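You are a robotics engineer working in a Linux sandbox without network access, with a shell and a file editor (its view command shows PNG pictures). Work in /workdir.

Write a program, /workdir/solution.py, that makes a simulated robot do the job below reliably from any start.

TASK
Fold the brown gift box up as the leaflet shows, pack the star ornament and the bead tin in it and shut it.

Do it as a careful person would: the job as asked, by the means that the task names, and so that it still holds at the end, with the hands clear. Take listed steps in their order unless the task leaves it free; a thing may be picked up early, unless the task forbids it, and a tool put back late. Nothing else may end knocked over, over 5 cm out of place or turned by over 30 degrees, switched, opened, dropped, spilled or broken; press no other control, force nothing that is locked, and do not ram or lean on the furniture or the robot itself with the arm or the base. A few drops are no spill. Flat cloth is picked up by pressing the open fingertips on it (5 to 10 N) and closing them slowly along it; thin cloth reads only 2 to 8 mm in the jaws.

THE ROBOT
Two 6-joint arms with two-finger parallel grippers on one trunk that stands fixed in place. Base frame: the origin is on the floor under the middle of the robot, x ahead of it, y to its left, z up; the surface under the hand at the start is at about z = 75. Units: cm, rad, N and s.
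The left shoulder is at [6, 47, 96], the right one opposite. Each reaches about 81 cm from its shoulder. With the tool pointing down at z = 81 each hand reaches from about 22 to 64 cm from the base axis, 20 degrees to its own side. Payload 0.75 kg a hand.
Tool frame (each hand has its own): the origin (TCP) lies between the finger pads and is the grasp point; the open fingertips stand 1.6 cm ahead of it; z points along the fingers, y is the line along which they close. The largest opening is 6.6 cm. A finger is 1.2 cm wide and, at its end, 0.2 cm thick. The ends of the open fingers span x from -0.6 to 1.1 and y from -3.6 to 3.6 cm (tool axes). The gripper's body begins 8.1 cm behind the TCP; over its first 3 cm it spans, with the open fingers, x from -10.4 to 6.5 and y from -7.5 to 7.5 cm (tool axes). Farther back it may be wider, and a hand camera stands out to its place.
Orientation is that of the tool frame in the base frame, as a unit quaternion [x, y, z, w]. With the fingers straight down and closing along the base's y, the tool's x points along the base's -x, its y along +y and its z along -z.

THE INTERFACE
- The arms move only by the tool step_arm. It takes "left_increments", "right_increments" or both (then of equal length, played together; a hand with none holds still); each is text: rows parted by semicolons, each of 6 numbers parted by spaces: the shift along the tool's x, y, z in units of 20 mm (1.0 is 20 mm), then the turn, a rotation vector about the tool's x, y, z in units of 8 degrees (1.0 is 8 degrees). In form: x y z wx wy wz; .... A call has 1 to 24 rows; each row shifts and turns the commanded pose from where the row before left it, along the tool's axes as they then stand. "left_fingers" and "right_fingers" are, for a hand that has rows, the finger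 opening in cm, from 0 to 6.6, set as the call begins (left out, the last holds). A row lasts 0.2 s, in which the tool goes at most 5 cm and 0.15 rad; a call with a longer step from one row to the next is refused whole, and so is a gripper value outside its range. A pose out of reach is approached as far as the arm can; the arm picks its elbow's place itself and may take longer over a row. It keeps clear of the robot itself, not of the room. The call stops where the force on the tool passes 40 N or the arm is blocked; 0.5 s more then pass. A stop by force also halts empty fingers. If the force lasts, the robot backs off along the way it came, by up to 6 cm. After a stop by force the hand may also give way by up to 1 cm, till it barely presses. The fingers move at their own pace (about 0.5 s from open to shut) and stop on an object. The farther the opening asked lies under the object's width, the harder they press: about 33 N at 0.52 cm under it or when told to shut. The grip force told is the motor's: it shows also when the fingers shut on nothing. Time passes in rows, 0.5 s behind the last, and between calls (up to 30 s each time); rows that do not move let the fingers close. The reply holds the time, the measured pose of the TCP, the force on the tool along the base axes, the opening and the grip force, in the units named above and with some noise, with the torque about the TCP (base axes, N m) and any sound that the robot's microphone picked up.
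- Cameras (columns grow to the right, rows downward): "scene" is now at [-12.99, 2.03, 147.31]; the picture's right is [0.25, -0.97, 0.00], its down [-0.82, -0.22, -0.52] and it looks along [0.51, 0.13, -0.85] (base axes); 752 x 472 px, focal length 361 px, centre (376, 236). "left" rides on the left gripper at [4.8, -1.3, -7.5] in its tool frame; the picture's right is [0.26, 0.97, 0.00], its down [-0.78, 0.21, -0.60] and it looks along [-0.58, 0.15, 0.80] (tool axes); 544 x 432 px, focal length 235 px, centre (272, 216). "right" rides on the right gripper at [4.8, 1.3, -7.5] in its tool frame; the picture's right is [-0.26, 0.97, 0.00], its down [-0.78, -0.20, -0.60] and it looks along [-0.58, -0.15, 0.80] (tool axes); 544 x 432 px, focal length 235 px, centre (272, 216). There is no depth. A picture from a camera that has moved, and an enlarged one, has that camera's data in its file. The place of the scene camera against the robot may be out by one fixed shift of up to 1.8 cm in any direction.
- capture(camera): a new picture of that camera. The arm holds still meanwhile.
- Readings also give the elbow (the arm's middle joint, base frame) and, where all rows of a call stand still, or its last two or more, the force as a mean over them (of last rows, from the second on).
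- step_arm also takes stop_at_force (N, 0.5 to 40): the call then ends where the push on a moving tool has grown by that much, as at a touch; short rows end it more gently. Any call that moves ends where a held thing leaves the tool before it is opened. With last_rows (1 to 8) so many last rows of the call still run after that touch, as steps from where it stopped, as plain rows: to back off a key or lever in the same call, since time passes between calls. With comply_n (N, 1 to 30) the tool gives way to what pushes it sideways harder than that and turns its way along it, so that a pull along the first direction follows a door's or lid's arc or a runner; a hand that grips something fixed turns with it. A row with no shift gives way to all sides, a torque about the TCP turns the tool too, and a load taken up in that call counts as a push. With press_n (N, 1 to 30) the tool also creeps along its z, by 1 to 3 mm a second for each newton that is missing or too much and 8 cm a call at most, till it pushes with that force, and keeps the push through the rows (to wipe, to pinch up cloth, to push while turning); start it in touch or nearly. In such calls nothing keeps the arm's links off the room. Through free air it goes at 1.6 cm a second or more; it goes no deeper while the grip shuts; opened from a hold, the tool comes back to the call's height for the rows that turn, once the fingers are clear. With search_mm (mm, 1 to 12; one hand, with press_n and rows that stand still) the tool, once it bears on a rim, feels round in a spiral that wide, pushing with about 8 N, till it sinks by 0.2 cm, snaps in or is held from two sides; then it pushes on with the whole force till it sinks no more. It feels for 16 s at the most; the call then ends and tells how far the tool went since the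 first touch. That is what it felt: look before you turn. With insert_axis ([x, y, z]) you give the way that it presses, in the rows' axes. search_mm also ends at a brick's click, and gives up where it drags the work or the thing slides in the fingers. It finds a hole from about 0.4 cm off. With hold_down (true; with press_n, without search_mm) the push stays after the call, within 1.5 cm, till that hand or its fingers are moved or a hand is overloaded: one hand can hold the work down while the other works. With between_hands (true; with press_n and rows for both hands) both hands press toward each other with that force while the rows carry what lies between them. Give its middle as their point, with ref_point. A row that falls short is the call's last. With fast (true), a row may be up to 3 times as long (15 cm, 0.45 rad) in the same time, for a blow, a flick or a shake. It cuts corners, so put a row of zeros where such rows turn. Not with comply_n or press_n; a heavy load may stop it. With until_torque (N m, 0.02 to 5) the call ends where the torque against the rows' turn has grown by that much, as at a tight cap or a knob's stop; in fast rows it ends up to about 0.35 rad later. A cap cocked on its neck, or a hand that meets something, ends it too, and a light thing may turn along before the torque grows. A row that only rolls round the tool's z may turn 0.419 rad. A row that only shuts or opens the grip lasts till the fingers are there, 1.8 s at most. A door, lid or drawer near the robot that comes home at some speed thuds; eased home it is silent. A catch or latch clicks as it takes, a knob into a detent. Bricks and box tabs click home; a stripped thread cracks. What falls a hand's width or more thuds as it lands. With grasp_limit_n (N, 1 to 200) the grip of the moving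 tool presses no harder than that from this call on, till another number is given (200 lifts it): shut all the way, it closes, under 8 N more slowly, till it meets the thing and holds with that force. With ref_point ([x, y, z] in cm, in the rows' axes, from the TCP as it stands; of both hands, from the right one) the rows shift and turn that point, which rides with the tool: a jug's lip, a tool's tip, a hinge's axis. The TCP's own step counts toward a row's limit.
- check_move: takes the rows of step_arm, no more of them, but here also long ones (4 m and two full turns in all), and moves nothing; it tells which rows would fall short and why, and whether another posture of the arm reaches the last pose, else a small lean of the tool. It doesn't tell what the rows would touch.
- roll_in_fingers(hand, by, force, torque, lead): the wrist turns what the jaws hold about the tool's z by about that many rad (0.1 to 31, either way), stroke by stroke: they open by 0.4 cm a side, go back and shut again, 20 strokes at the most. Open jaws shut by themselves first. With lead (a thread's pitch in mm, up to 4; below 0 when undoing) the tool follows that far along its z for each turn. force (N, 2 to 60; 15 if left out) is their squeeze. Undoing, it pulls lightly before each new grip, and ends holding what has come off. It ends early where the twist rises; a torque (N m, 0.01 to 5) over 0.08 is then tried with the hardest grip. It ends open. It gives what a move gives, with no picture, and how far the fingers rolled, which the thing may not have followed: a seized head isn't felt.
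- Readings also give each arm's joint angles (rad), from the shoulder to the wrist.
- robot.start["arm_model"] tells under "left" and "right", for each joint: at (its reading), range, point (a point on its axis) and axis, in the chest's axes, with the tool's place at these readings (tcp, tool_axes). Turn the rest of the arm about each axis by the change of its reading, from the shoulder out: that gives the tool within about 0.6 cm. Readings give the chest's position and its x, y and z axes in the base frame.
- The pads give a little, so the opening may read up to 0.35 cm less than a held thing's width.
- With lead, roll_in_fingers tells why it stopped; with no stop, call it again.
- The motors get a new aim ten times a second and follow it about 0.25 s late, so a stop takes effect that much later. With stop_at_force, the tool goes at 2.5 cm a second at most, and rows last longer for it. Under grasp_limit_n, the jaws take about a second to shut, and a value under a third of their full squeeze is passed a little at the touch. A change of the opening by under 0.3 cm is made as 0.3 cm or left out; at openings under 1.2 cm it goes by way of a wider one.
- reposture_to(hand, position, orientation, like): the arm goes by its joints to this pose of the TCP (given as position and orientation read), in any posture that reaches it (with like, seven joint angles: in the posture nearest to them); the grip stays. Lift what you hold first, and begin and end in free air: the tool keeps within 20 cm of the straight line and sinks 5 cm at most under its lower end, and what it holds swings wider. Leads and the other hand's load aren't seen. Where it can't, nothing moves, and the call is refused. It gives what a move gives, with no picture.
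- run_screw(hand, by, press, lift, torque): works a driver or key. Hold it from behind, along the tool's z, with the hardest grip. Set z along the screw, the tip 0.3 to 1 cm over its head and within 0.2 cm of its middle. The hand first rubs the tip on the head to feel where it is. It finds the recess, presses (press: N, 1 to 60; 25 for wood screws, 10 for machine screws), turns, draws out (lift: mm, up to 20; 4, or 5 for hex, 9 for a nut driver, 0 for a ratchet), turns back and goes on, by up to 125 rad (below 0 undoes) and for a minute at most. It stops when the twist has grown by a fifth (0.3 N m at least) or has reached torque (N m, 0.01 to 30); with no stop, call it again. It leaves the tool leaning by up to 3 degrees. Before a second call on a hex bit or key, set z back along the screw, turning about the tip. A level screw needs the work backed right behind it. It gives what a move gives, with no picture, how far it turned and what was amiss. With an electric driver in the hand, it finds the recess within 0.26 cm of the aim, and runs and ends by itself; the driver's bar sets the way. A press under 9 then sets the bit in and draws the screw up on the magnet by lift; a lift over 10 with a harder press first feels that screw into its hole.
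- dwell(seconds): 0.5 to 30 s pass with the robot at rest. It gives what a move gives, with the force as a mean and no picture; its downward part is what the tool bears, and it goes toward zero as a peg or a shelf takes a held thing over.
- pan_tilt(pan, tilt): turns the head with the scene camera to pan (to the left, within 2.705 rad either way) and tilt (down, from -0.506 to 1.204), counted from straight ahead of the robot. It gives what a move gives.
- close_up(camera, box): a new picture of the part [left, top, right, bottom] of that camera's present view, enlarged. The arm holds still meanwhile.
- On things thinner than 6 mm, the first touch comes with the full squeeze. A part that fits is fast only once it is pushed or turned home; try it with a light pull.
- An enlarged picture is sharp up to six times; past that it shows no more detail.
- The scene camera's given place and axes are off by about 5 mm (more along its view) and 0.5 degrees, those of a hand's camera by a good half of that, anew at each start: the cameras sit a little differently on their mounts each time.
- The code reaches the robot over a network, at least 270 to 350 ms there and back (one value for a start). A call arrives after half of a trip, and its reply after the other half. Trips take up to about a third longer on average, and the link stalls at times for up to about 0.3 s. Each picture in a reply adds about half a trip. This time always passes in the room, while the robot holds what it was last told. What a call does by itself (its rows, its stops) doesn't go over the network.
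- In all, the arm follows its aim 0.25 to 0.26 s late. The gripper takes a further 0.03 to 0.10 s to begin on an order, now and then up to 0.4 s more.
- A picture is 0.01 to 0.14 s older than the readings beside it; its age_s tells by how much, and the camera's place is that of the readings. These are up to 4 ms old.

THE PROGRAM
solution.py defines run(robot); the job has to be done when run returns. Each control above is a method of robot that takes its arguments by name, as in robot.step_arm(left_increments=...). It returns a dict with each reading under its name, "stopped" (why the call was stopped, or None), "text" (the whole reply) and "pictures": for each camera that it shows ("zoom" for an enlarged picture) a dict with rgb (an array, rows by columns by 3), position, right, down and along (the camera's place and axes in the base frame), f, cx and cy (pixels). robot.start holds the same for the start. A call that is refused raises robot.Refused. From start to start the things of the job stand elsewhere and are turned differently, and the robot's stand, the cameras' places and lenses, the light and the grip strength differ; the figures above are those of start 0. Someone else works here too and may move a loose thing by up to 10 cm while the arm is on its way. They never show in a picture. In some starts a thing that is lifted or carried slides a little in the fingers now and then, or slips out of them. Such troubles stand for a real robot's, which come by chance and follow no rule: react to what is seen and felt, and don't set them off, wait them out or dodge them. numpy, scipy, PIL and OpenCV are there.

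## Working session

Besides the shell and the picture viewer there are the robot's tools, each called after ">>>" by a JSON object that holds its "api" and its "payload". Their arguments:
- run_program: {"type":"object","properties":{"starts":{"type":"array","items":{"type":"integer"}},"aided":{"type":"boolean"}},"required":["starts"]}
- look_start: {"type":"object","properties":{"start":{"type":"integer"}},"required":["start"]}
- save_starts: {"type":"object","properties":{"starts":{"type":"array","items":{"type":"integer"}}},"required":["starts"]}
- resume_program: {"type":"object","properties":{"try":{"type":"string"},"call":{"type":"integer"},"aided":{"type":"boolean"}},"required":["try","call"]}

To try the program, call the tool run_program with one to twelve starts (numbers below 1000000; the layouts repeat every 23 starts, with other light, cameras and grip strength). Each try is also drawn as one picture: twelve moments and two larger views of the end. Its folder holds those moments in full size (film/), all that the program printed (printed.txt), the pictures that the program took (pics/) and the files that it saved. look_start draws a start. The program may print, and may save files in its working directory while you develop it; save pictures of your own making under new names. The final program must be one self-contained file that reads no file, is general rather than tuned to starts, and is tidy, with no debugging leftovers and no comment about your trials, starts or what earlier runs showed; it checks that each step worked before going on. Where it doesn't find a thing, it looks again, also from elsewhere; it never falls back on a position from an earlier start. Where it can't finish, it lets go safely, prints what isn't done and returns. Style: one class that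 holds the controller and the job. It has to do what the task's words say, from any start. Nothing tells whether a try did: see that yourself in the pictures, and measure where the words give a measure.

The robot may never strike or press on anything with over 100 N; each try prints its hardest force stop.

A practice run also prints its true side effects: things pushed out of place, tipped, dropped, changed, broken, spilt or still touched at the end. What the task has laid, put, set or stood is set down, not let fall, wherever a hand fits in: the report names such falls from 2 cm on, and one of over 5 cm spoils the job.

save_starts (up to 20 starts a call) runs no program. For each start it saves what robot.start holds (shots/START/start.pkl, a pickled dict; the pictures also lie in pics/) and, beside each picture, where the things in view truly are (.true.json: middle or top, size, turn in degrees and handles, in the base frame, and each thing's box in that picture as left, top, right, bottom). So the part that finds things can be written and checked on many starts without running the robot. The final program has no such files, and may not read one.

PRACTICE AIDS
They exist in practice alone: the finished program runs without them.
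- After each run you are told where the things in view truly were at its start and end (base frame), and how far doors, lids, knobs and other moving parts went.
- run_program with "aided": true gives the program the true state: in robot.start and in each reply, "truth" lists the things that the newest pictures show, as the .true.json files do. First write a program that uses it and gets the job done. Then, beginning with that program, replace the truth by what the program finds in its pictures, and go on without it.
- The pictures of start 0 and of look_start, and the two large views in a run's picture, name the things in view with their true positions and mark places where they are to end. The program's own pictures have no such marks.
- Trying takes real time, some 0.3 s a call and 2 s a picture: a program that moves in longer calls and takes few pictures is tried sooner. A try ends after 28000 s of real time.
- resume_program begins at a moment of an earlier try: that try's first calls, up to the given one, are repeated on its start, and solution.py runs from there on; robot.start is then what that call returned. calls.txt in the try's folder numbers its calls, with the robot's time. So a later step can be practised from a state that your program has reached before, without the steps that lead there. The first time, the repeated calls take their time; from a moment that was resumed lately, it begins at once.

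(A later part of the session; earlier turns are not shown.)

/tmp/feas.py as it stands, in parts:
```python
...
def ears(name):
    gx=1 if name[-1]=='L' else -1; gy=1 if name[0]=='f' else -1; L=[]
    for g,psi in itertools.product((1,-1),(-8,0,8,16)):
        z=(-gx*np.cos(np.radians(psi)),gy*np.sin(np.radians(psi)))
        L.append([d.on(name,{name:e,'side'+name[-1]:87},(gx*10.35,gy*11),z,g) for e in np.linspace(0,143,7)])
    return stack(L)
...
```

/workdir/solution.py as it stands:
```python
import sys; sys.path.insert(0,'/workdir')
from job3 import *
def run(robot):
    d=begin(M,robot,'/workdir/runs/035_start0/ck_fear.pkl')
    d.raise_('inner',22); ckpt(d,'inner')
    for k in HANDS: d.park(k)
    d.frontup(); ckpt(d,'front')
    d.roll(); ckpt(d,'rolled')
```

View /workdir/m.png

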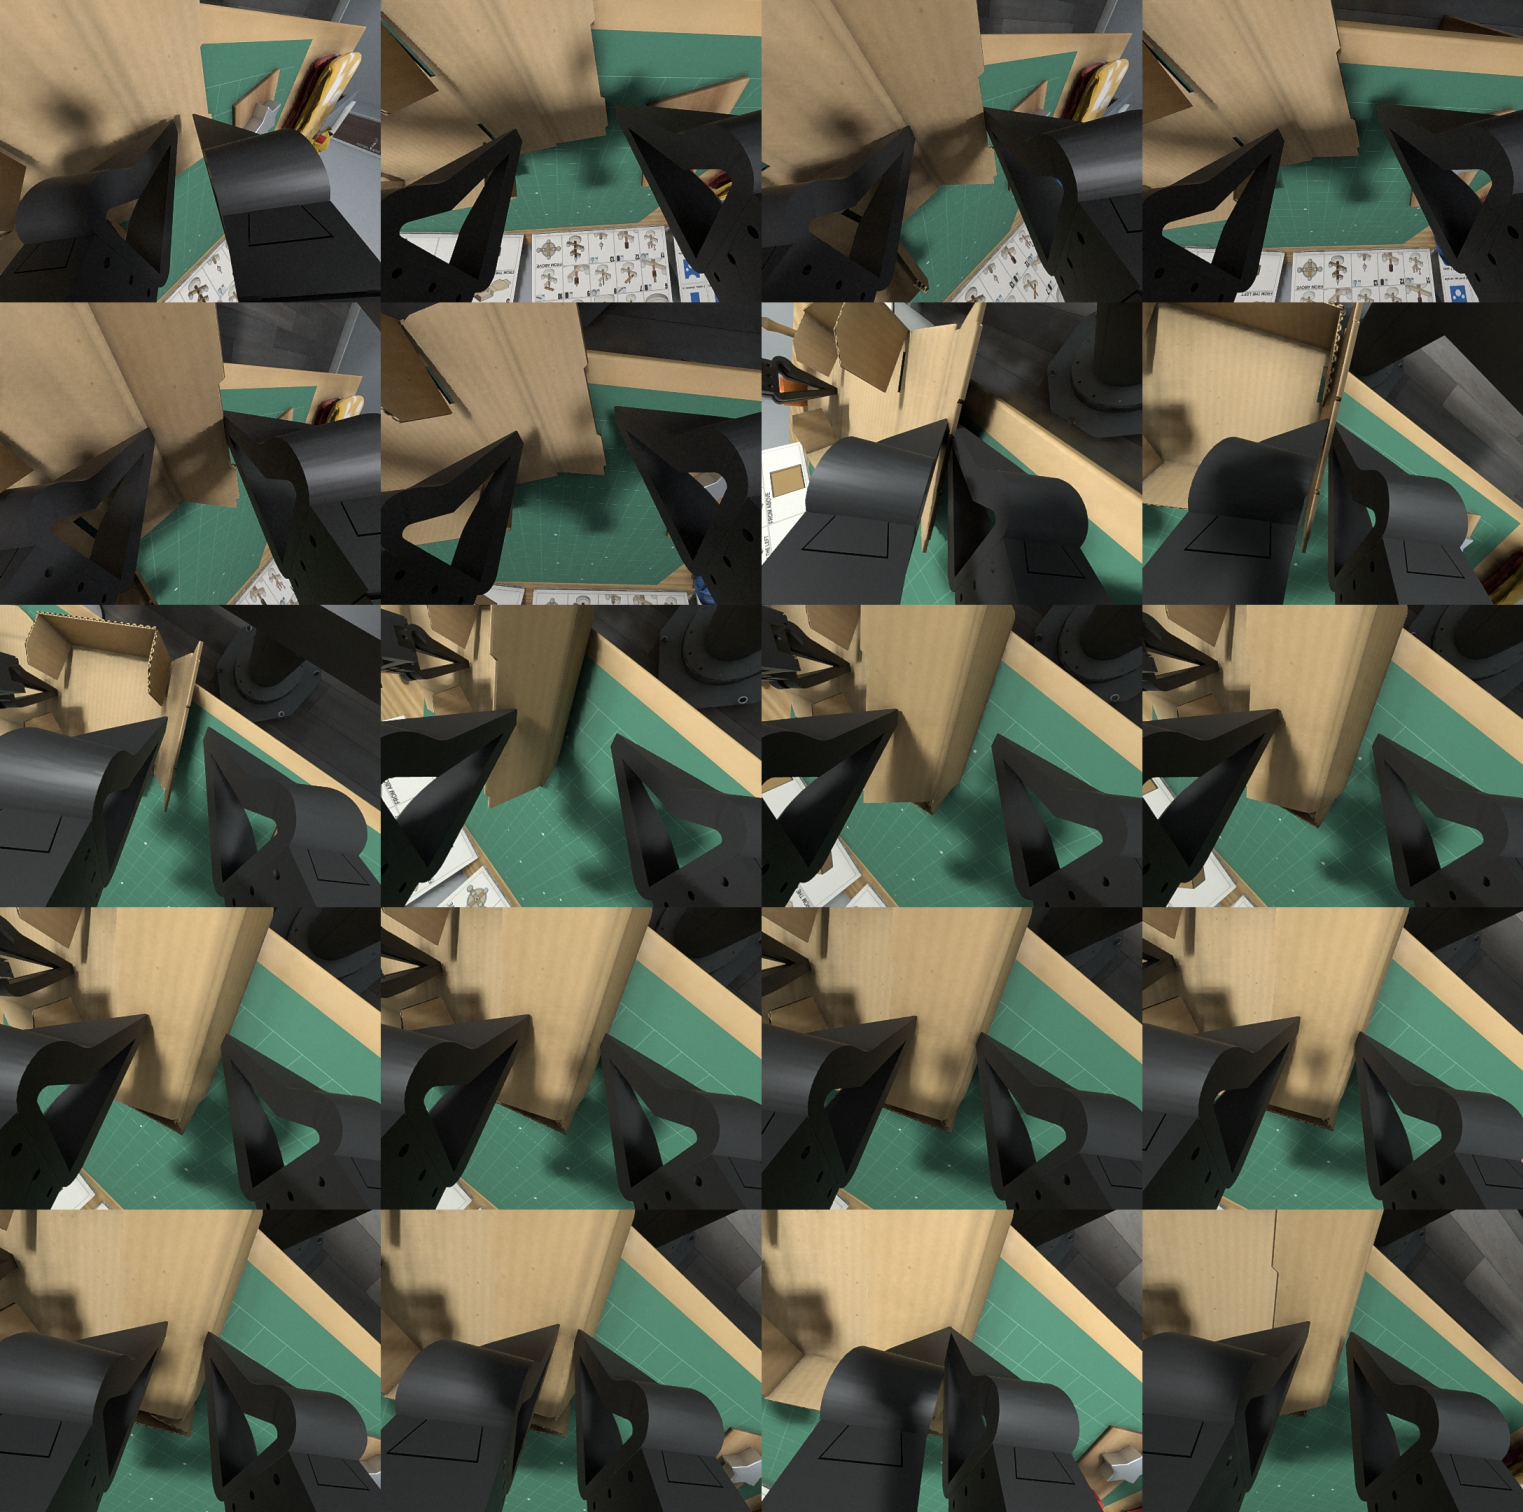

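```bash
cd /workdir
cat runs/024_start0/solution.py | tail -15; cut -c1-200 runs/024_start0/printed.txt | grep -v "stops so far" | head -30
```

```text
    d.travel('right',d.at([0,-12,8],rot([0,0,1],70)@rot([1,0,0],20)@DOWN,[0,0,0])); d.locate('right')
    m=[.38,0,1.6]
    d.travel(h,d.at([0,-12,2],DOWN,m)); B=d.B
    d.go(h,d.at([0,-12,.3],DOWN,m),d.at([0,-12,.3],DOWN,m,(0,0,-15)),step=.5); print(d.force(h))
    for x in (-2,-4,-6,-4,-2,0,2,4,2):
        d.B=B; d.go(h,d.at([x,-12,.3],DOWN,m,(0,0,-15)),step=.5); d.rec(x,h); print('    F',d.B[0].T@d.force(h))
    d.go(h,d.at([0,-12,.4],DOWN,m),d.at([0,-12,3],DOWN,m))
    for name in ('wingL','sideL'):
        S=d.site(name,45,['right']); h=S.h
        for k in range(3):
            d.pinch(S,42)
            if d.ang[name]>21: break
        r=d.gather(S)
        if d.ang[name]<60: d.grip(h,6.6); continue
        print('r',r); d.crush(S,r-.15)
 box [42.7, -3.7, 75.1] 168.0 0 {}
[-0.4 -1.2 12.7]
-2 box [41.8, -4.0, 75.1] 167.0 0 {} op 6.59 0.2 miss [ 0.66 -0.69 -0.16]
    F [5.07 3.84 7.2 ]
-4 box [40.3, -3.6, 75.1] 167.0 0 {} op 6.59 0.0 miss [ 0.8  -0.63 -0.15]
    F [6.02 1.49 8.6 ]
-6 box [38.9, -3.4, 75.1] 166.0 0 {} op 6.59 0.1 miss [ 0.98 -0.66 -0.11]
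    F [6.4  2.42 6.6 ]
-4 box [39.1, -3.0, 75.1] 166.0 0 {} op 6.47 0.1 miss [-0.67 -0.23 -0.11]
    F [ -6.85 -10.57  21.7 ]
-2 box [40.1, -2.5, 75.1] 167.0 0 {} op 6.55 0.1 miss [-1.62  0.48 -0.17]
    F [-10.25  -6.27  21.2 ]
0 box [41.9, -2.4, 75.1] 167.0 0 {} op 6.59 0.0 miss [-1.92  0.93 -0.18]
    F [-9.82 -2.37 20.6 ]
2 box [43.6, -2.5, 75.1] 167.0 0 {} op 6.59 0.1 miss [-2.14  1.13 -0.2 ]
    F [-9.44 -3.1  19.3 ]
4 box [45.6, -2.8, 75.1] 166.0 0 {} op 6.59 0.0 miss [-2.29  1.21 -0.19]
    F [-10.46  -4.36  21.4 ]
2 box [45.4, -3.7, 75.2] 166.0 0 {} op 6.55 0.1 miss [-0.31  0.31 -0.19]
    F [4.47 6.47 9.3 ]
wingL site right 0.0 0 -1 margin 0.32
rolled box [45.7, -3.9, 75.2] 166.0 0 {'wingL': 3.7} op 0.04 0.0 miss [-1.48 -0.02 -1.72]
rest box [45.3, -3.8, 75.2] 165.0 0 {'wingL': 3.7} op 6.59 0.0 miss [0.12 0.09 0.01]
rolled box [45.3, -3.8, 75.2] 164.0 0 {'wingL': 43.7} op 3.9 15.2 miss [-0.37  0.11 -0.37]
rest box [45.0, -3.7, 75.2] 163.0 0 {'wingL': 17.8} op 6.59 0.0 miss [ 0.08 -0.12 -0.03]
rolled box [45.0, -3.6, 75.2] 162.0 0 {'wingL': 63.7} op 3.67 14.2 miss [-0.4   0.09 -0.39]
rest box [44.8, -3.2, 75.2] 161.0 0 {'wingL': 30.4} op 6.55 0.0 miss [ 0.17 -0.19 -0.1 ]
gathered box [45.5, -3.2, 75.2] 160.0 0 {'wingL': 89.5} op 0.2 32.9 miss [0.38 0.15 0.2 ]
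r 2.260664076625204
bent box [45.8, -3.0, 75.3] 159.0 1 {'wingL': 133.2} op 0.2 33.2 miss [0.07 0.5  0.26]
```

```bash
cd /workdir; ls; cat solution.py
```

```text
__pycache__
arm.py
box.py
dev.py
job.py
job2.py
job3.py
kin.py
lib.py
lib2.py
m.png
pics
prim.py
runs
shots
solution.py
start0
tools
vk.py
import sys; sys.path.insert(0,'/workdir')
from job3 import *
def run(robot):
    d=begin(M,robot,'/workdir/runs/035_start0/ck_fear.pkl')
    d.raise_('inner',22); ckpt(d,'inner')
    for k in HANDS: d.park(k)
    d.frontup(); ckpt(d,'front')
    d.roll(); ckpt(d,'rolled')
```

```bash
cd /workdir; cat arm.py vk.py lib.py lib2.py
```

```text
import numpy as np
from scipy.spatial.transform import Rotation as Rot
UPPER,FORE,HAND,CRANK=30.585,30.0,19.98,0.1958
LIMITS=np.array([[-3.05,3.05],[-1.81,1.22],[.035,3.1],[-3.05,3.05],[-1.83,2.199],[-3.05,3.05]])
SH={'left':np.array([6,47,96.]),'right':np.array([6,-47,96.])}
def Rz(a): c,s=np.cos(a),np.sin(a); return np.array([[c,-s,0],[s,c,0],[0,0,1.]])
def Ry(a): c,s=np.cos(a),np.sin(a); return np.array([[c,0,s],[0,1,0],[-s,0,c]])
def fk(h,q,full=False):
    A=Rz(q[0]); e=SH[h]+UPPER*(A@Ry(q[1]+CRANK))[:,2]; B=A@Ry(q[1]+q[2]); w=e+FORE*B[:,2]
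    C=B@Rz(q[3]); R=C@Ry(q[4])@Rz(q[5]); p=w+HAND*R[:,2]
    if not full: return p,R
    return p,R,np.array([SH[h],SH[h],e,w,w,w]),np.array([A[:,2],A[:,1],A[:,1],B[:,2],C[:,1],R[:,2]])
def ik(h,p,R):
    w=p-HAND*R[:,2]-SH[h]; D=np.linalg.norm(w); slack=UPPER+FORE-D; D=min(D,UPPER+FORE-1e-6)
    g=np.arctan2(np.hypot(w[0],w[1]),w[2])
    a=g-np.arccos((UPPER**2+D*D-FORE**2)/(2*UPPER*D)); b=g+np.arccos((FORE**2+D*D-UPPER**2)/(2*FORE*D))
    q0=np.arctan2(w[1],w[0]); M=(Rz(q0)@Ry(b)).T@R
    return np.array([q0,a-CRANK,b-a+CRANK,np.arctan2(M[1,2],M[0,2]),np.arccos(np.clip(M[2,2],-1,1)),np.arctan2(M[2,1],-M[2,0])]),slack
def jac(h,q):
    p,R,P,A=fk(h,q,True); return np.vstack([np.cross(A,p-P).T,A.T])
"""vectorised kinematics for planning"""
import numpy as np
from arm import UPPER,FORE,HAND,CRANK,LIMITS,SH
def ikv(h,p,R):
    w=p-HAND*R[...,2]-SH[h]; D=np.linalg.norm(w,axis=-1); slack=UPPER+FORE-D; D=np.clip(D,1,UPPER+FORE-1e-6)
    g=np.arctan2(np.hypot(w[...,0],w[...,1]),w[...,2])
    a=g-np.arccos((UPPER**2+D*D-FORE**2)/(2*UPPER*D)); b=g+np.arccos((FORE**2+D*D-UPPER**2)/(2*FORE*D))
    q0=np.arctan2(w[...,1],w[...,0]); c,s,cb,sb=np.cos(q0),np.sin(q0),np.cos(b),np.sin(b)
    A=np.stack([np.stack([c*cb,s*cb,-sb],-1),np.stack([-s,c,0*c],-1),np.stack([c*sb,s*sb,cb],-1)],-2); M=A@R
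    return np.stack([q0,a-CRANK,b-a+CRANK,np.arctan2(M[...,1,2],M[...,0,2]),np.arccos(np.clip(M[...,2,2],-1,1)),np.arctan2(M[...,2,1],-M[...,2,0])],-1),slack
def marginv(h,p,R):
    """p (...,n,3), R (...,n,3,3) -> min margin over n"""
    q,slack=ikv(h,p,R); back=p-12*R[...,2]
    m=np.minimum.reduce([(slack-.5)/8,q[...,4]-.3,(q-LIMITS[:,0]).min(-1)-.04,(LIMITS[:,1]-q).min(-1)-.04,np.maximum(back[...,0]-26,back[...,2]-87.5)/8]).min(-1)
    if p.shape[-2]>1: m=np.where(np.abs(np.diff(q,axis=-2)).max((-1,-2))>2.5,-1,m)
    return m
import numpy as np, cv2, pickle
from scipy.spatial.transform import Rotation as Rot
from scipy.optimize import least_squares
def unit(v):
    v=np.asarray(v,float); return v/np.linalg.norm(v)
def rot(axis,deg): return Rot.from_rotvec(unit(axis)*np.radians(deg)).as_matrix()
def frame(z,y):
    z=unit(z); y=np.asarray(y,float); y=unit(y-z*(y@z)); return np.column_stack([np.cross(y,z),y,z])
def rv(R): return Rot.from_matrix(R).as_rotvec()
class Dev:
    def __init__(s,robot):
        s.r=robot; s.last=robot.start; s.cmd={h:s.read(h) for h in ('left','right')}; s.n=0
    def read(s,h):
        return np.array(s.last[h+'_position'],float), Rot.from_quat(s.last[h+'_orientation']).as_matrix()
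    def force(s,h): return np.array(s.last[h+'_ft_force'])
    def rows(s,h,poses):
        p,R=s.cmd[h]; out=[]
        for q,Q in poses:
            out.append(np.r_[R.T@(q-p)/2, np.degrees(rv(R.T@Q))/8]); p,R=q,Q
        return ';'.join(' '.join('%.5f'%v for v in r) for r in out)
    def interp(s,a,b,step=3.0,ang=7.5,n=None):
        w=rv(a[1].T@b[1])
        if n is None: n=max(1,int(np.ceil(max(np.linalg.norm(b[0]-a[0])/step,np.degrees(np.linalg.norm(w))/ang))))
        return [(a[0]+(b[0]-a[0])*k/n, a[1]@Rot.from_rotvec(w*k/n).as_matrix()) for k in range(1,n+1)]
    def play(s,paths,fingers={},**kw):
        n=max(len(v) for v in paths.values())
        paths={h:list(v)+[v[-1]]*(n-len(v)) for h,v in paths.items()}
        for i in range(0,n,24):
            a=dict(kw)
            for h,v in paths.items():
                a[h+'_increments']=s.rows(h,v[i:i+24])
                if h in fingers: a[h+'_fingers']=fingers[h]
            s.last=s.r.step_arm(**a); s.n+=1
            for h,v in paths.items(): s.cmd[h]=v[i:i+24][-1]
            if s.last['stopped'] or 'out of reach' in s.last['text']:
                print('STOPPED',s.last['stopped'])
                for h in paths: s.cmd[h]=s.read(h)
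                return False
        return True
    def path(s,h,way,step=3.0,ang=7.5):
        out=[]; a=s.cmd[h]
        for p,R in way:
            b=(np.asarray(p,float),a[1] if R is None else R); out+=s.interp(a,b,step,ang); a=b
        return out
    def go(s,h,p,R=None,f=None,step=3.0,**kw):
        return s.play({h:s.path(h,[(p,R)],step)},{} if f is None else {h:f},**kw)
    def show(s,h,tag=''):
        p,R=s.read(h); q,Q=s.cmd[h]
        print(tag,h,'cmd',np.round(q,2),'read-cmd',np.round(p-q,2),'rot',np.round(np.degrees(rv(R@Q.T)),1),'F',s.force(h),'op',s.last[h+'_opening'],s.last[h+'_grasp_force'])
    def pic(s,cam,name=None,box=None):
        r=s.r.capture(camera=cam) if box is None else s.r.close_up(camera=cam,box=[int(b) for b in box]); s.n+=1
        p=r['pictures'][cam if box is None else 'zoom']
        if 'truth' in r: s.truth={t['name'].replace('brown gift box','').strip() or 'box':t for t in r['truth']}
        if name:
            cv2.imwrite(name+'.png',p['rgb'][...,::-1]); pickle.dump((p,{k:v for k,v in s.last.items() if k!='pictures'},r.get('truth')),open(name+'.pkl','wb'))
        return p

from kin import Kin
import box as BX
from tools.tips import corners
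np.set_printoptions(precision=2,suppress=True,linewidth=200)
UP=np.array([0,0,1.])
class Dev2(Dev):
    def __init__(s,robot):
        super().__init__(robot)
        s.kin={h:Kin(robot.start,h) for h in ('left','right')} if 'arm_model' in robot.start else None
        s.err={h:np.zeros(6) for h in ('left','right')}; s.mount={}; s.ang={}; s.op={'left':6.6,'right':6.6}
    def q(s,h): return np.array(s.last[h+'_joint angles'])[[0,1,3,4,5,6]]
    def calib(s,h,c):
        g=1 if h=='right' else -1
        right=np.array([-.2565*g,.9665,0]); along=unit([-.5765,-.153*g,.8027]); right=unit(right-along*(right@along))
        cam=dict(position=np.array([4.82,1.29*g,-7.45]),right=right,along=along,down=np.cross(along,right),f=c['f'],cx=c['cx'],cy=c['cy'])
        u=corners(c,h)
        if h=='left': u[:,0]=543-u[:,0]
        P=np.array([(.9,-3.33*g,1.6),(-.15,-3.33*g,1.6),(.92,3.33*g,1.6),(-.15,3.33*g,1.6)])
        r=least_squares(lambda t:(BX.proj(dict(cam,position=t),P)-u).ravel(),cam['position'],loss='soft_l1')
        print('mount',h,r.x,np.abs(r.fun).max()); cam['position']=r.x; s.mount[h]=cam
    def handpic(s,h,name=None):
        c=s.pic(h,name); p,R=s.read(h); m=s.mount[h]
        c=dict(c,position=p+R@m['position'],right=R@m['right'],down=R@m['down'],along=R@m['along'])
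        c['mask']=None
        dark=(cv2.GaussianBlur(c['rgb'],(0,0),1).max(2)<55).astype(np.uint8)
        c['mask']=cv2.dilate(cv2.morphologyEx(dark,cv2.MORPH_OPEN,np.ones((13,13))),np.ones((9,9))).astype('f')
        return c
    def setbox(s):
        t=s.truth['box']; s.B=BX.pose2(*t['centre'][:2],t['yaw']-180)
    def angles(s,tag='',cam='scene',name=None):
        s.pic(cam,name); N={'right side':'sideR','left side':'sideL','right front ear':'fearR','left front ear':'fearL','right back ear':'bearR','left back ear':'bearL','front wall':'front','wall top':'top','inner wall':'inner','back wall':'back','lid':'lid','lid flap':'flap','right lid wing':'wingR','left lid wing':'wingL'}
        a={N[k]:t['now'] for k,t in s.truth.items() if k in N}; s.ang.update(a); b=s.truth.get('box',{})
        print(tag,'box',b.get('centre'),b.get('yaw'),b.get('tilt'),{k:v for k,v in a.items() if abs(v)>.5})
    def locate(s,h,name=None,**kw):
        c=s.handpic(h); p,R=s.read(h); F=BX.frames(s.B,s.ang)
        x,i=BX.fit_cam(F,c,p,s.err[h],**kw); s.err[h]=x
        print('err',h,x,i)
        if name: cv2.imwrite(name+'.png',BX.draw(F,BX.moved(c,x,p))[...,::-1])
    def W(s,p): return s.B[0]@np.asarray(p,float)+s.B[1]
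    def V(s,v): return s.B[0]@np.asarray(v,float)
    def true(s,h):
        p,R=s.read(h); e=s.err[h]; return p+e[:3],Rot.from_rotvec(np.radians(e[3:])).as_matrix()@R
    def tipB(s,h,tip):
        p,R=s.true(h); return s.B[0].T@(p+R@np.asarray(tip)-s.B[1])
    def aim(s,h,pB,RB,tip):
        """command pose that puts tool point tip at box point pB"""
        R=s.B[0]@RB; p=s.W(pB)-R@np.asarray(tip,float); e=s.err[h]
        return p-e[:3],Rot.from_rotvec(-np.radians(e[3:])).as_matrix()@R
    def goB(s,h,pB,RB,tip,**kw): return s.go(h,*s.aim(h,pB,RB,tip),**kw)
    def play(s,paths,fingers={},**kw):
        ok=super().play(paths,fingers,**kw)
        extra=[l for l in s.last['text'].split('\n') if not l.startswith(('time_s','left_','right_','chest','head pan','left joints','right joints'))]
        if extra: print('TEXT',extra)
        return ok
import numpy as np, cv2, pickle
from scipy.spatial.transform import Rotation as Rot
from scipy.optimize import least_squares
import arm, box as BX
from tools.tips import corners
from lib import unit, rot, frame, rv
np.set_printoptions(precision=2,suppress=True,linewidth=200)
HANDS=('left','right')
KP=np.array([95,230,180,55,80,20.])*100
UP=np.array([0,0,1.])
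def exp(w): return Rot.from_rotvec(w).as_matrix()
class Short(Exception): pass
class Dev:
    def __init__(s,robot):
        s.r=robot; s.last=robot.start
        s.cmd={h:s.read(h) for h in HANDS}; s.q={h:s.joints(h) for h in HANDS}
        s.dir={h:np.zeros(6) for h in HANDS}; s.bias={h:np.zeros(6) for h in HANDS}
        s.load={h:np.zeros(3) for h in HANDS}
        s.x=np.zeros(44); s.P=np.diag(np.r_[np.tile(np.r_[.012,.01,.01,.04,.03,.03,.35,.35,.3,.008,.008,.008],2),np.full(20,1e-4)]**2); s.mount={}; s.ang={}; s.truth={}; s.log=[]
    def read(s,h): return np.array(s.last[h+'_position'],float), Rot.from_quat(s.last[h+'_orientation']).as_matrix()
    def joints(s,h): return arm.ik(h,*s.read(h))[0]
    def force(s,h): return np.array(s.last[h+'_ft_force'])
    def opening(s,h): return s.last[h+'_opening']
    def cal(s,h): i=12*HANDS.index(h); return s.x[i:i+6],s.x[i+6:i+9],s.x[i+9:i+12]
    def fk(s,h,q): dq,t,_=s.cal(h); p,R=arm.fk(h,q+dq); return p+t,R
    def ik(s,h,p,R): dq,t,_=s.cal(h); q,slack=arm.ik(h,p-t,R); return q-dq,slack-0*UP[0]
    def true(s,h): return s.fk(h,s.joints(h))
    def goal(s,h): return s.fk(h,s.q[h])
    def band(s,h,q):
        p,R=arm.fk(h,q); return np.array([4,.25*np.hypot(*(p-arm.SH[h])[:2]),7.5,3,2,6])*1e-3
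    def plan(s,h,way,step,turn):
        """way: list of (p,R[,F]) true poses -> list of (q,F)"""
        out=[]; p0,R0=s.goal(h); F0=s.load[h]; q0=s.q[h]
        for w in way:
            p,R=np.asarray(w[0],float),w[1]; F=np.asarray(w[2],float) if len(w)>2 else np.zeros(3)
            a=rv(R0.T@R); n=max(1,int(np.ceil(max(np.linalg.norm(p-p0)/step,np.degrees(np.linalg.norm(a))/turn,np.linalg.norm(F-F0)/6)-.05)))
            for k in range(1,n+1):
                f=k/n; q,slack=s.ik(h,p0+(p-p0)*f,R0@exp(a*f))
                if slack<.3 or q[2]<.2 or q[4]<.25 or (q<arm.LIMITS[:,0]+.03).any() or (q>arm.LIMITS[:,1]-.03).any() or np.abs(q-q0).max()>1: raise Short(f'{h} {q} slack {slack} p {p}')
                out.append((q,F0+(F-F0)*f)); q0=q
            p0,R0,F0=p,R,F
        return out
    def commands(s,h,plan):
        out=[]
        for q,F in plan:
            d=q-s.q[h]; tau=arm.jac(h,q)[:3].T@F/KP; b=s.band(h,q)
            s.dir[h]=np.clip(s.dir[h]+d/.002,-1,1); s.q[h]=q; s.load[h]=F
            w=np.clip(np.abs(tau)/b,0,1)
            pose=arm.fk(h,q-s.bias[h]+tau+b*(s.dir[h]*(1-w*(np.abs(d)<.002))))
            out.append(pose)
        return out
    def send(s,paths,fingers,**kw):
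        n=max(len(v) for v in paths.values()); fine={h:[] for h in paths}; prev=dict(s.cmd)
        for i in range(n):
            nxt={h:v[min(i,len(v)-1)] for h,v in paths.items()}; w={h:rv(prev[h][1].T@nxt[h][1]) for h in paths}
            m=max(int(max(np.linalg.norm(nxt[h][0]-prev[h][0])/4.9,np.linalg.norm(w[h])/.147))+1 for h in paths)
            for h in paths: fine[h]+=[(prev[h][0]+(nxt[h][0]-prev[h][0])*k/m,prev[h][1]@exp(w[h]*k/m)) for k in range(1,m+1)]
            prev=nxt
        paths=fine; n=max(len(v) for v in paths.values())
        for i in range(0,n,24):
            a=dict(kw)
            for h,v in paths.items():
                rows=[]
                for q,Q in (v+[v[-1]]*n)[i:min(n,i+24)]:
                    p,R=s.cmd[h]; rows.append(' '.join('%.5f'%x for x in np.r_[R.T@(q-p)/2,np.degrees(rv(R.T@Q))/8])); s.cmd[h]=q,Q
                a[h+'_increments']=';'.join(rows)
                if fingers.get(h) is not None: a[h+'_fingers']=fingers[h]
            s.last=s.r.step_arm(**a)
            for h,v in paths.items(): s.log.append((h,[arm.ik(h,*w)[0] for w in (v+[v[-1]]*n)[i:min(n,i+24)]],s.joints(h),s.load[h].copy(),s.q[h].copy(),s.bias[h].copy()))
            pickle.dump(s.log,open('moves.pkl','wb'))
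            extra=[l for l in s.last['text'].split('\n') if not l.startswith(('time_s','left_','right_','chest','head pan','left joints','right joints','stops so far'))]
            if extra: print('TEXT',extra)
            if s.last['stopped'] or 'out of reach' in s.last['text']:
                for h in paths: s.cmd[h]=s.read(h); s.q[h]=s.joints(h); s.dir[h]*=0; s.load[h]=np.zeros(3)
                return False
        return True
    def move(s,ways,fingers={},step=3.,turn=6.5,free=False,wait=0,**kw):
        q0={h:s.q[h] for h in ways}
        plans={h:s.plan(h,w,step,turn) for h,w in ways.items()}
        ok=s.send({h:s.commands(h,p+[p[-1]]*wait) for h,p in plans.items()},fingers,**kw)
        if ok and free:
            for h in ways: s.bias[h]=np.clip(s.bias[h]+.4*np.clip(s.joints(h)-s.q[h],-.02,.02)*(np.abs(s.q[h]-q0[h])>.01),-.04,.04)
        return ok
    def go(s,h,*way,f=None,**kw): return s.move({h:way},{h:f},**kw)
    def grip(s,h,f,rows=3,**kw): return s.send({h:[s.cmd[h]]*rows},{h:f},**kw)
    def miss(s,h,tip=(0,0,1.6)):
        p,R=s.read(h); q,Q=arm.fk(h,s.q[h]); return p+R@tip-q-Q@tip
    def settle(s,h,*way,tol=.15,**kw):
        s.go(h,*way,free=True,**kw)
        for k in range(3):
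            if np.linalg.norm(s.miss(h))<tol: break
            e=s.joints(h)-s.q[h]; s.dir[h]=np.where(np.abs(e)>.002,-np.sign(e),s.dir[h]); keep=s.bias[h]; s.bias[h]=keep+.8*e; s.go(h,way[-1]); s.bias[h]=keep+.3*e
    # ---- vision
    def pic(s,cam,name=None,box=None):
        r=s.r.capture(camera=cam) if box is None else s.r.close_up(camera=cam,box=[int(b) for b in box])
        p=r['pictures'][cam if box is None else 'zoom']; s.last=dict(s.last,**{k:v for k,v in r.items() if k!='pictures'})
        if 'truth' in r: s.truth={t['name'].replace('brown gift box','').strip() or 'box':t for t in r['truth']}
        if name: cv2.imwrite(name+'.png',p['rgb'][...,::-1])
        return p
    def calib(s,h,c):
        g=1 if h=='right' else -1
        right=np.array([-.2565*g,.9665,0]); along=unit([-.5765,-.153*g,.8027]); right=unit(right-along*(right@along))
        cam=dict(position=np.array([4.82,1.29*g,-7.45]),right=right,along=along,down=np.cross(along,right),f=c['f'],cx=c['cx'],cy=c['cy'])
        u=corners(c,h)
        if h=='left': u[:,0]=543-u[:,0]
        P=np.array([(.9,-3.33*g,1.6),(-.15,-3.33*g,1.6),(.92,3.33*g,1.6),(-.15,3.33*g,1.6)])
        r=least_squares(lambda t:(BX.proj(dict(cam,position=t),P)-u).ravel(),cam['position'],loss='soft_l1')
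        cam['position']=r.x; s.mount[h]=cam
    def handpic(s,h,name=None):
        c=s.pic(h,name); c=dict(c,hand=h,q=s.joints(h))
        dark=(cv2.GaussianBlur(c['rgb'],(0,0),1).max(2)<55).astype(np.uint8)
        c['mask']=cv2.dilate(cv2.morphologyEx(dark,cv2.MORPH_OPEN,np.ones((13,13))),np.ones((9,9))).astype('f')
        return BX.prep(c)
    def place(s,c):
        h=c['hand']; p,R=s.fk(h,c['q']); m=s.mount[h]; Q=R@exp(s.cal(h)[2])
        return dict(c,position=p+R@m['position'],right=Q@m['right'],down=Q@m['down'],along=Q@m['along'],tool=R)
    N={'right side':'sideR','left side':'sideL','right front ear':'fearR','left front ear':'fearL','right back ear':'bearR','left back ear':'bearL','front wall':'front','wall top':'top','inner wall':'inner','back wall':'back','lid':'lid','lid flap':'flap','right lid wing':'wingR','left lid wing':'wingL'}
    def absorb(s):
        a={s.N[k]:t['now'] for k,t in s.truth.items() if k in s.N}; s.ang.update(a); return a
    def setbox(s):
        t=s.truth['box']; s.B=BX.pose2(*t['centre'][:2],t['yaw']-180)
    def angles(s,tag='',cam='scene',name=None):
        s.pic(cam,name); a=s.absorb(); b=s.truth.get('box',{})
        print(tag,'box',b.get('centre'),b.get('yaw'),b.get('tilt'),{k:v for k,v in a.items() if abs(v)>1})
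    def locate(s,h,name=None,reaches=(25,14,8,5,3)):
        """aided: box and angles from truth, arm calibration from picture"""
        c=s.handpic(h); s.absorb()
        if 'box' in s.truth: s.setbox()
        F=BX.frames(s.B,s.ang); i0=12*HANDS.index(h); idx=np.arange(i0,i0+12)
        x0=s.x[idx].copy(); P0=s.P[np.ix_(idx,idx)]+np.diag(np.r_[np.full(6,.001),np.full(3,.06),np.full(3,.001)]**2); I0=np.linalg.inv(P0)
        for reach in reaches:
            M=BX.match(F,s.place(c),reach)
            W=np.vstack([L@F[n][0].T+F[n][1] for n,L,*_ in M]); N=np.vstack([m[2] for m in M]); U=np.vstack([m[3] for m in M])
            for it in range(2):
                k=s.place(c); r=((BX.proj(k,W)-U)*N).sum(1); d=W-k['position']; z=d@k['along']
                g=(N[:,:1]*k['right']+N[:,1:]*k['down']); G=k['f']/z[:,None]*(g-k['along']*((g*d).sum(1)/z)[:,None])
                dq,t,_=s.cal(h); _,_,Pj,Aj=arm.fk(h,c['q']+dq,True)
                J=-np.c_[np.stack([(G*np.cross(a,W-p-t)).sum(1) for p,a in zip(Pj,Aj)],1),G,np.stack([(G*np.cross(a,d)).sum(1) for a in k['tool'].T],1)]
                w=1/(1+(r/max(.6,reach/4))**2)/9
                H=J.T@(J*w[:,None])+I0; s.x[idx]-=np.linalg.solve(H,J.T@(w*r)+I0@(s.x[idx]-x0))
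        s.P[np.ix_(idx,idx)]=np.linalg.inv(H)
        if name: cv2.imwrite(name+'.png',BX.draw(F,s.place(c))[...,::-1])
        return len(r),int((np.abs(r)<1).sum())
    def rec(s,tag,h):
        c=s.handpic(h); a=s.absorb(); b=s.truth.get('box',{})
        if b: s.setbox()
        print(tag,'box',b.get('centre'),b.get('yaw'),b.get('tilt'),{k:v for k,v in a.items() if abs(v)>1},'op',s.opening(h),s.last[h+'_grasp_force'],'miss',s.B[0].T@s.miss(h))
        s.n=getattr(s,'n',0)+1; k=s.place(c)
        cv2.imwrite('r%02d.png'%s.n,c['rgb'][...,::-1])
        pickle.dump(dict(cam={a:k[a] for a in ('position','right','down','along','f','cx','cy','hand','q')},op=s.opening(h),ang=dict(s.ang),B=s.B,truth=s.truth,tag=tag,x=s.x.copy(),mount=s.mount[h]),open('r%02d.pkl'%s.n,'wb'))
    def W(s,p): return s.B[0]@np.asarray(p,float)+s.B[1]
    def V(s,v): return s.B[0]@np.asarray(v,float)
    def at(s,pB,RB,tip,F=(0,0,0)):
        R=s.B[0]@RB; return s.W(pB)-R@np.asarray(tip,float),R,s.V(F)
    def tipB(s,h,tip):
        p,R=s.true(h); return s.B[0].T@(p+R@np.asarray(tip)-s.B[1])
```

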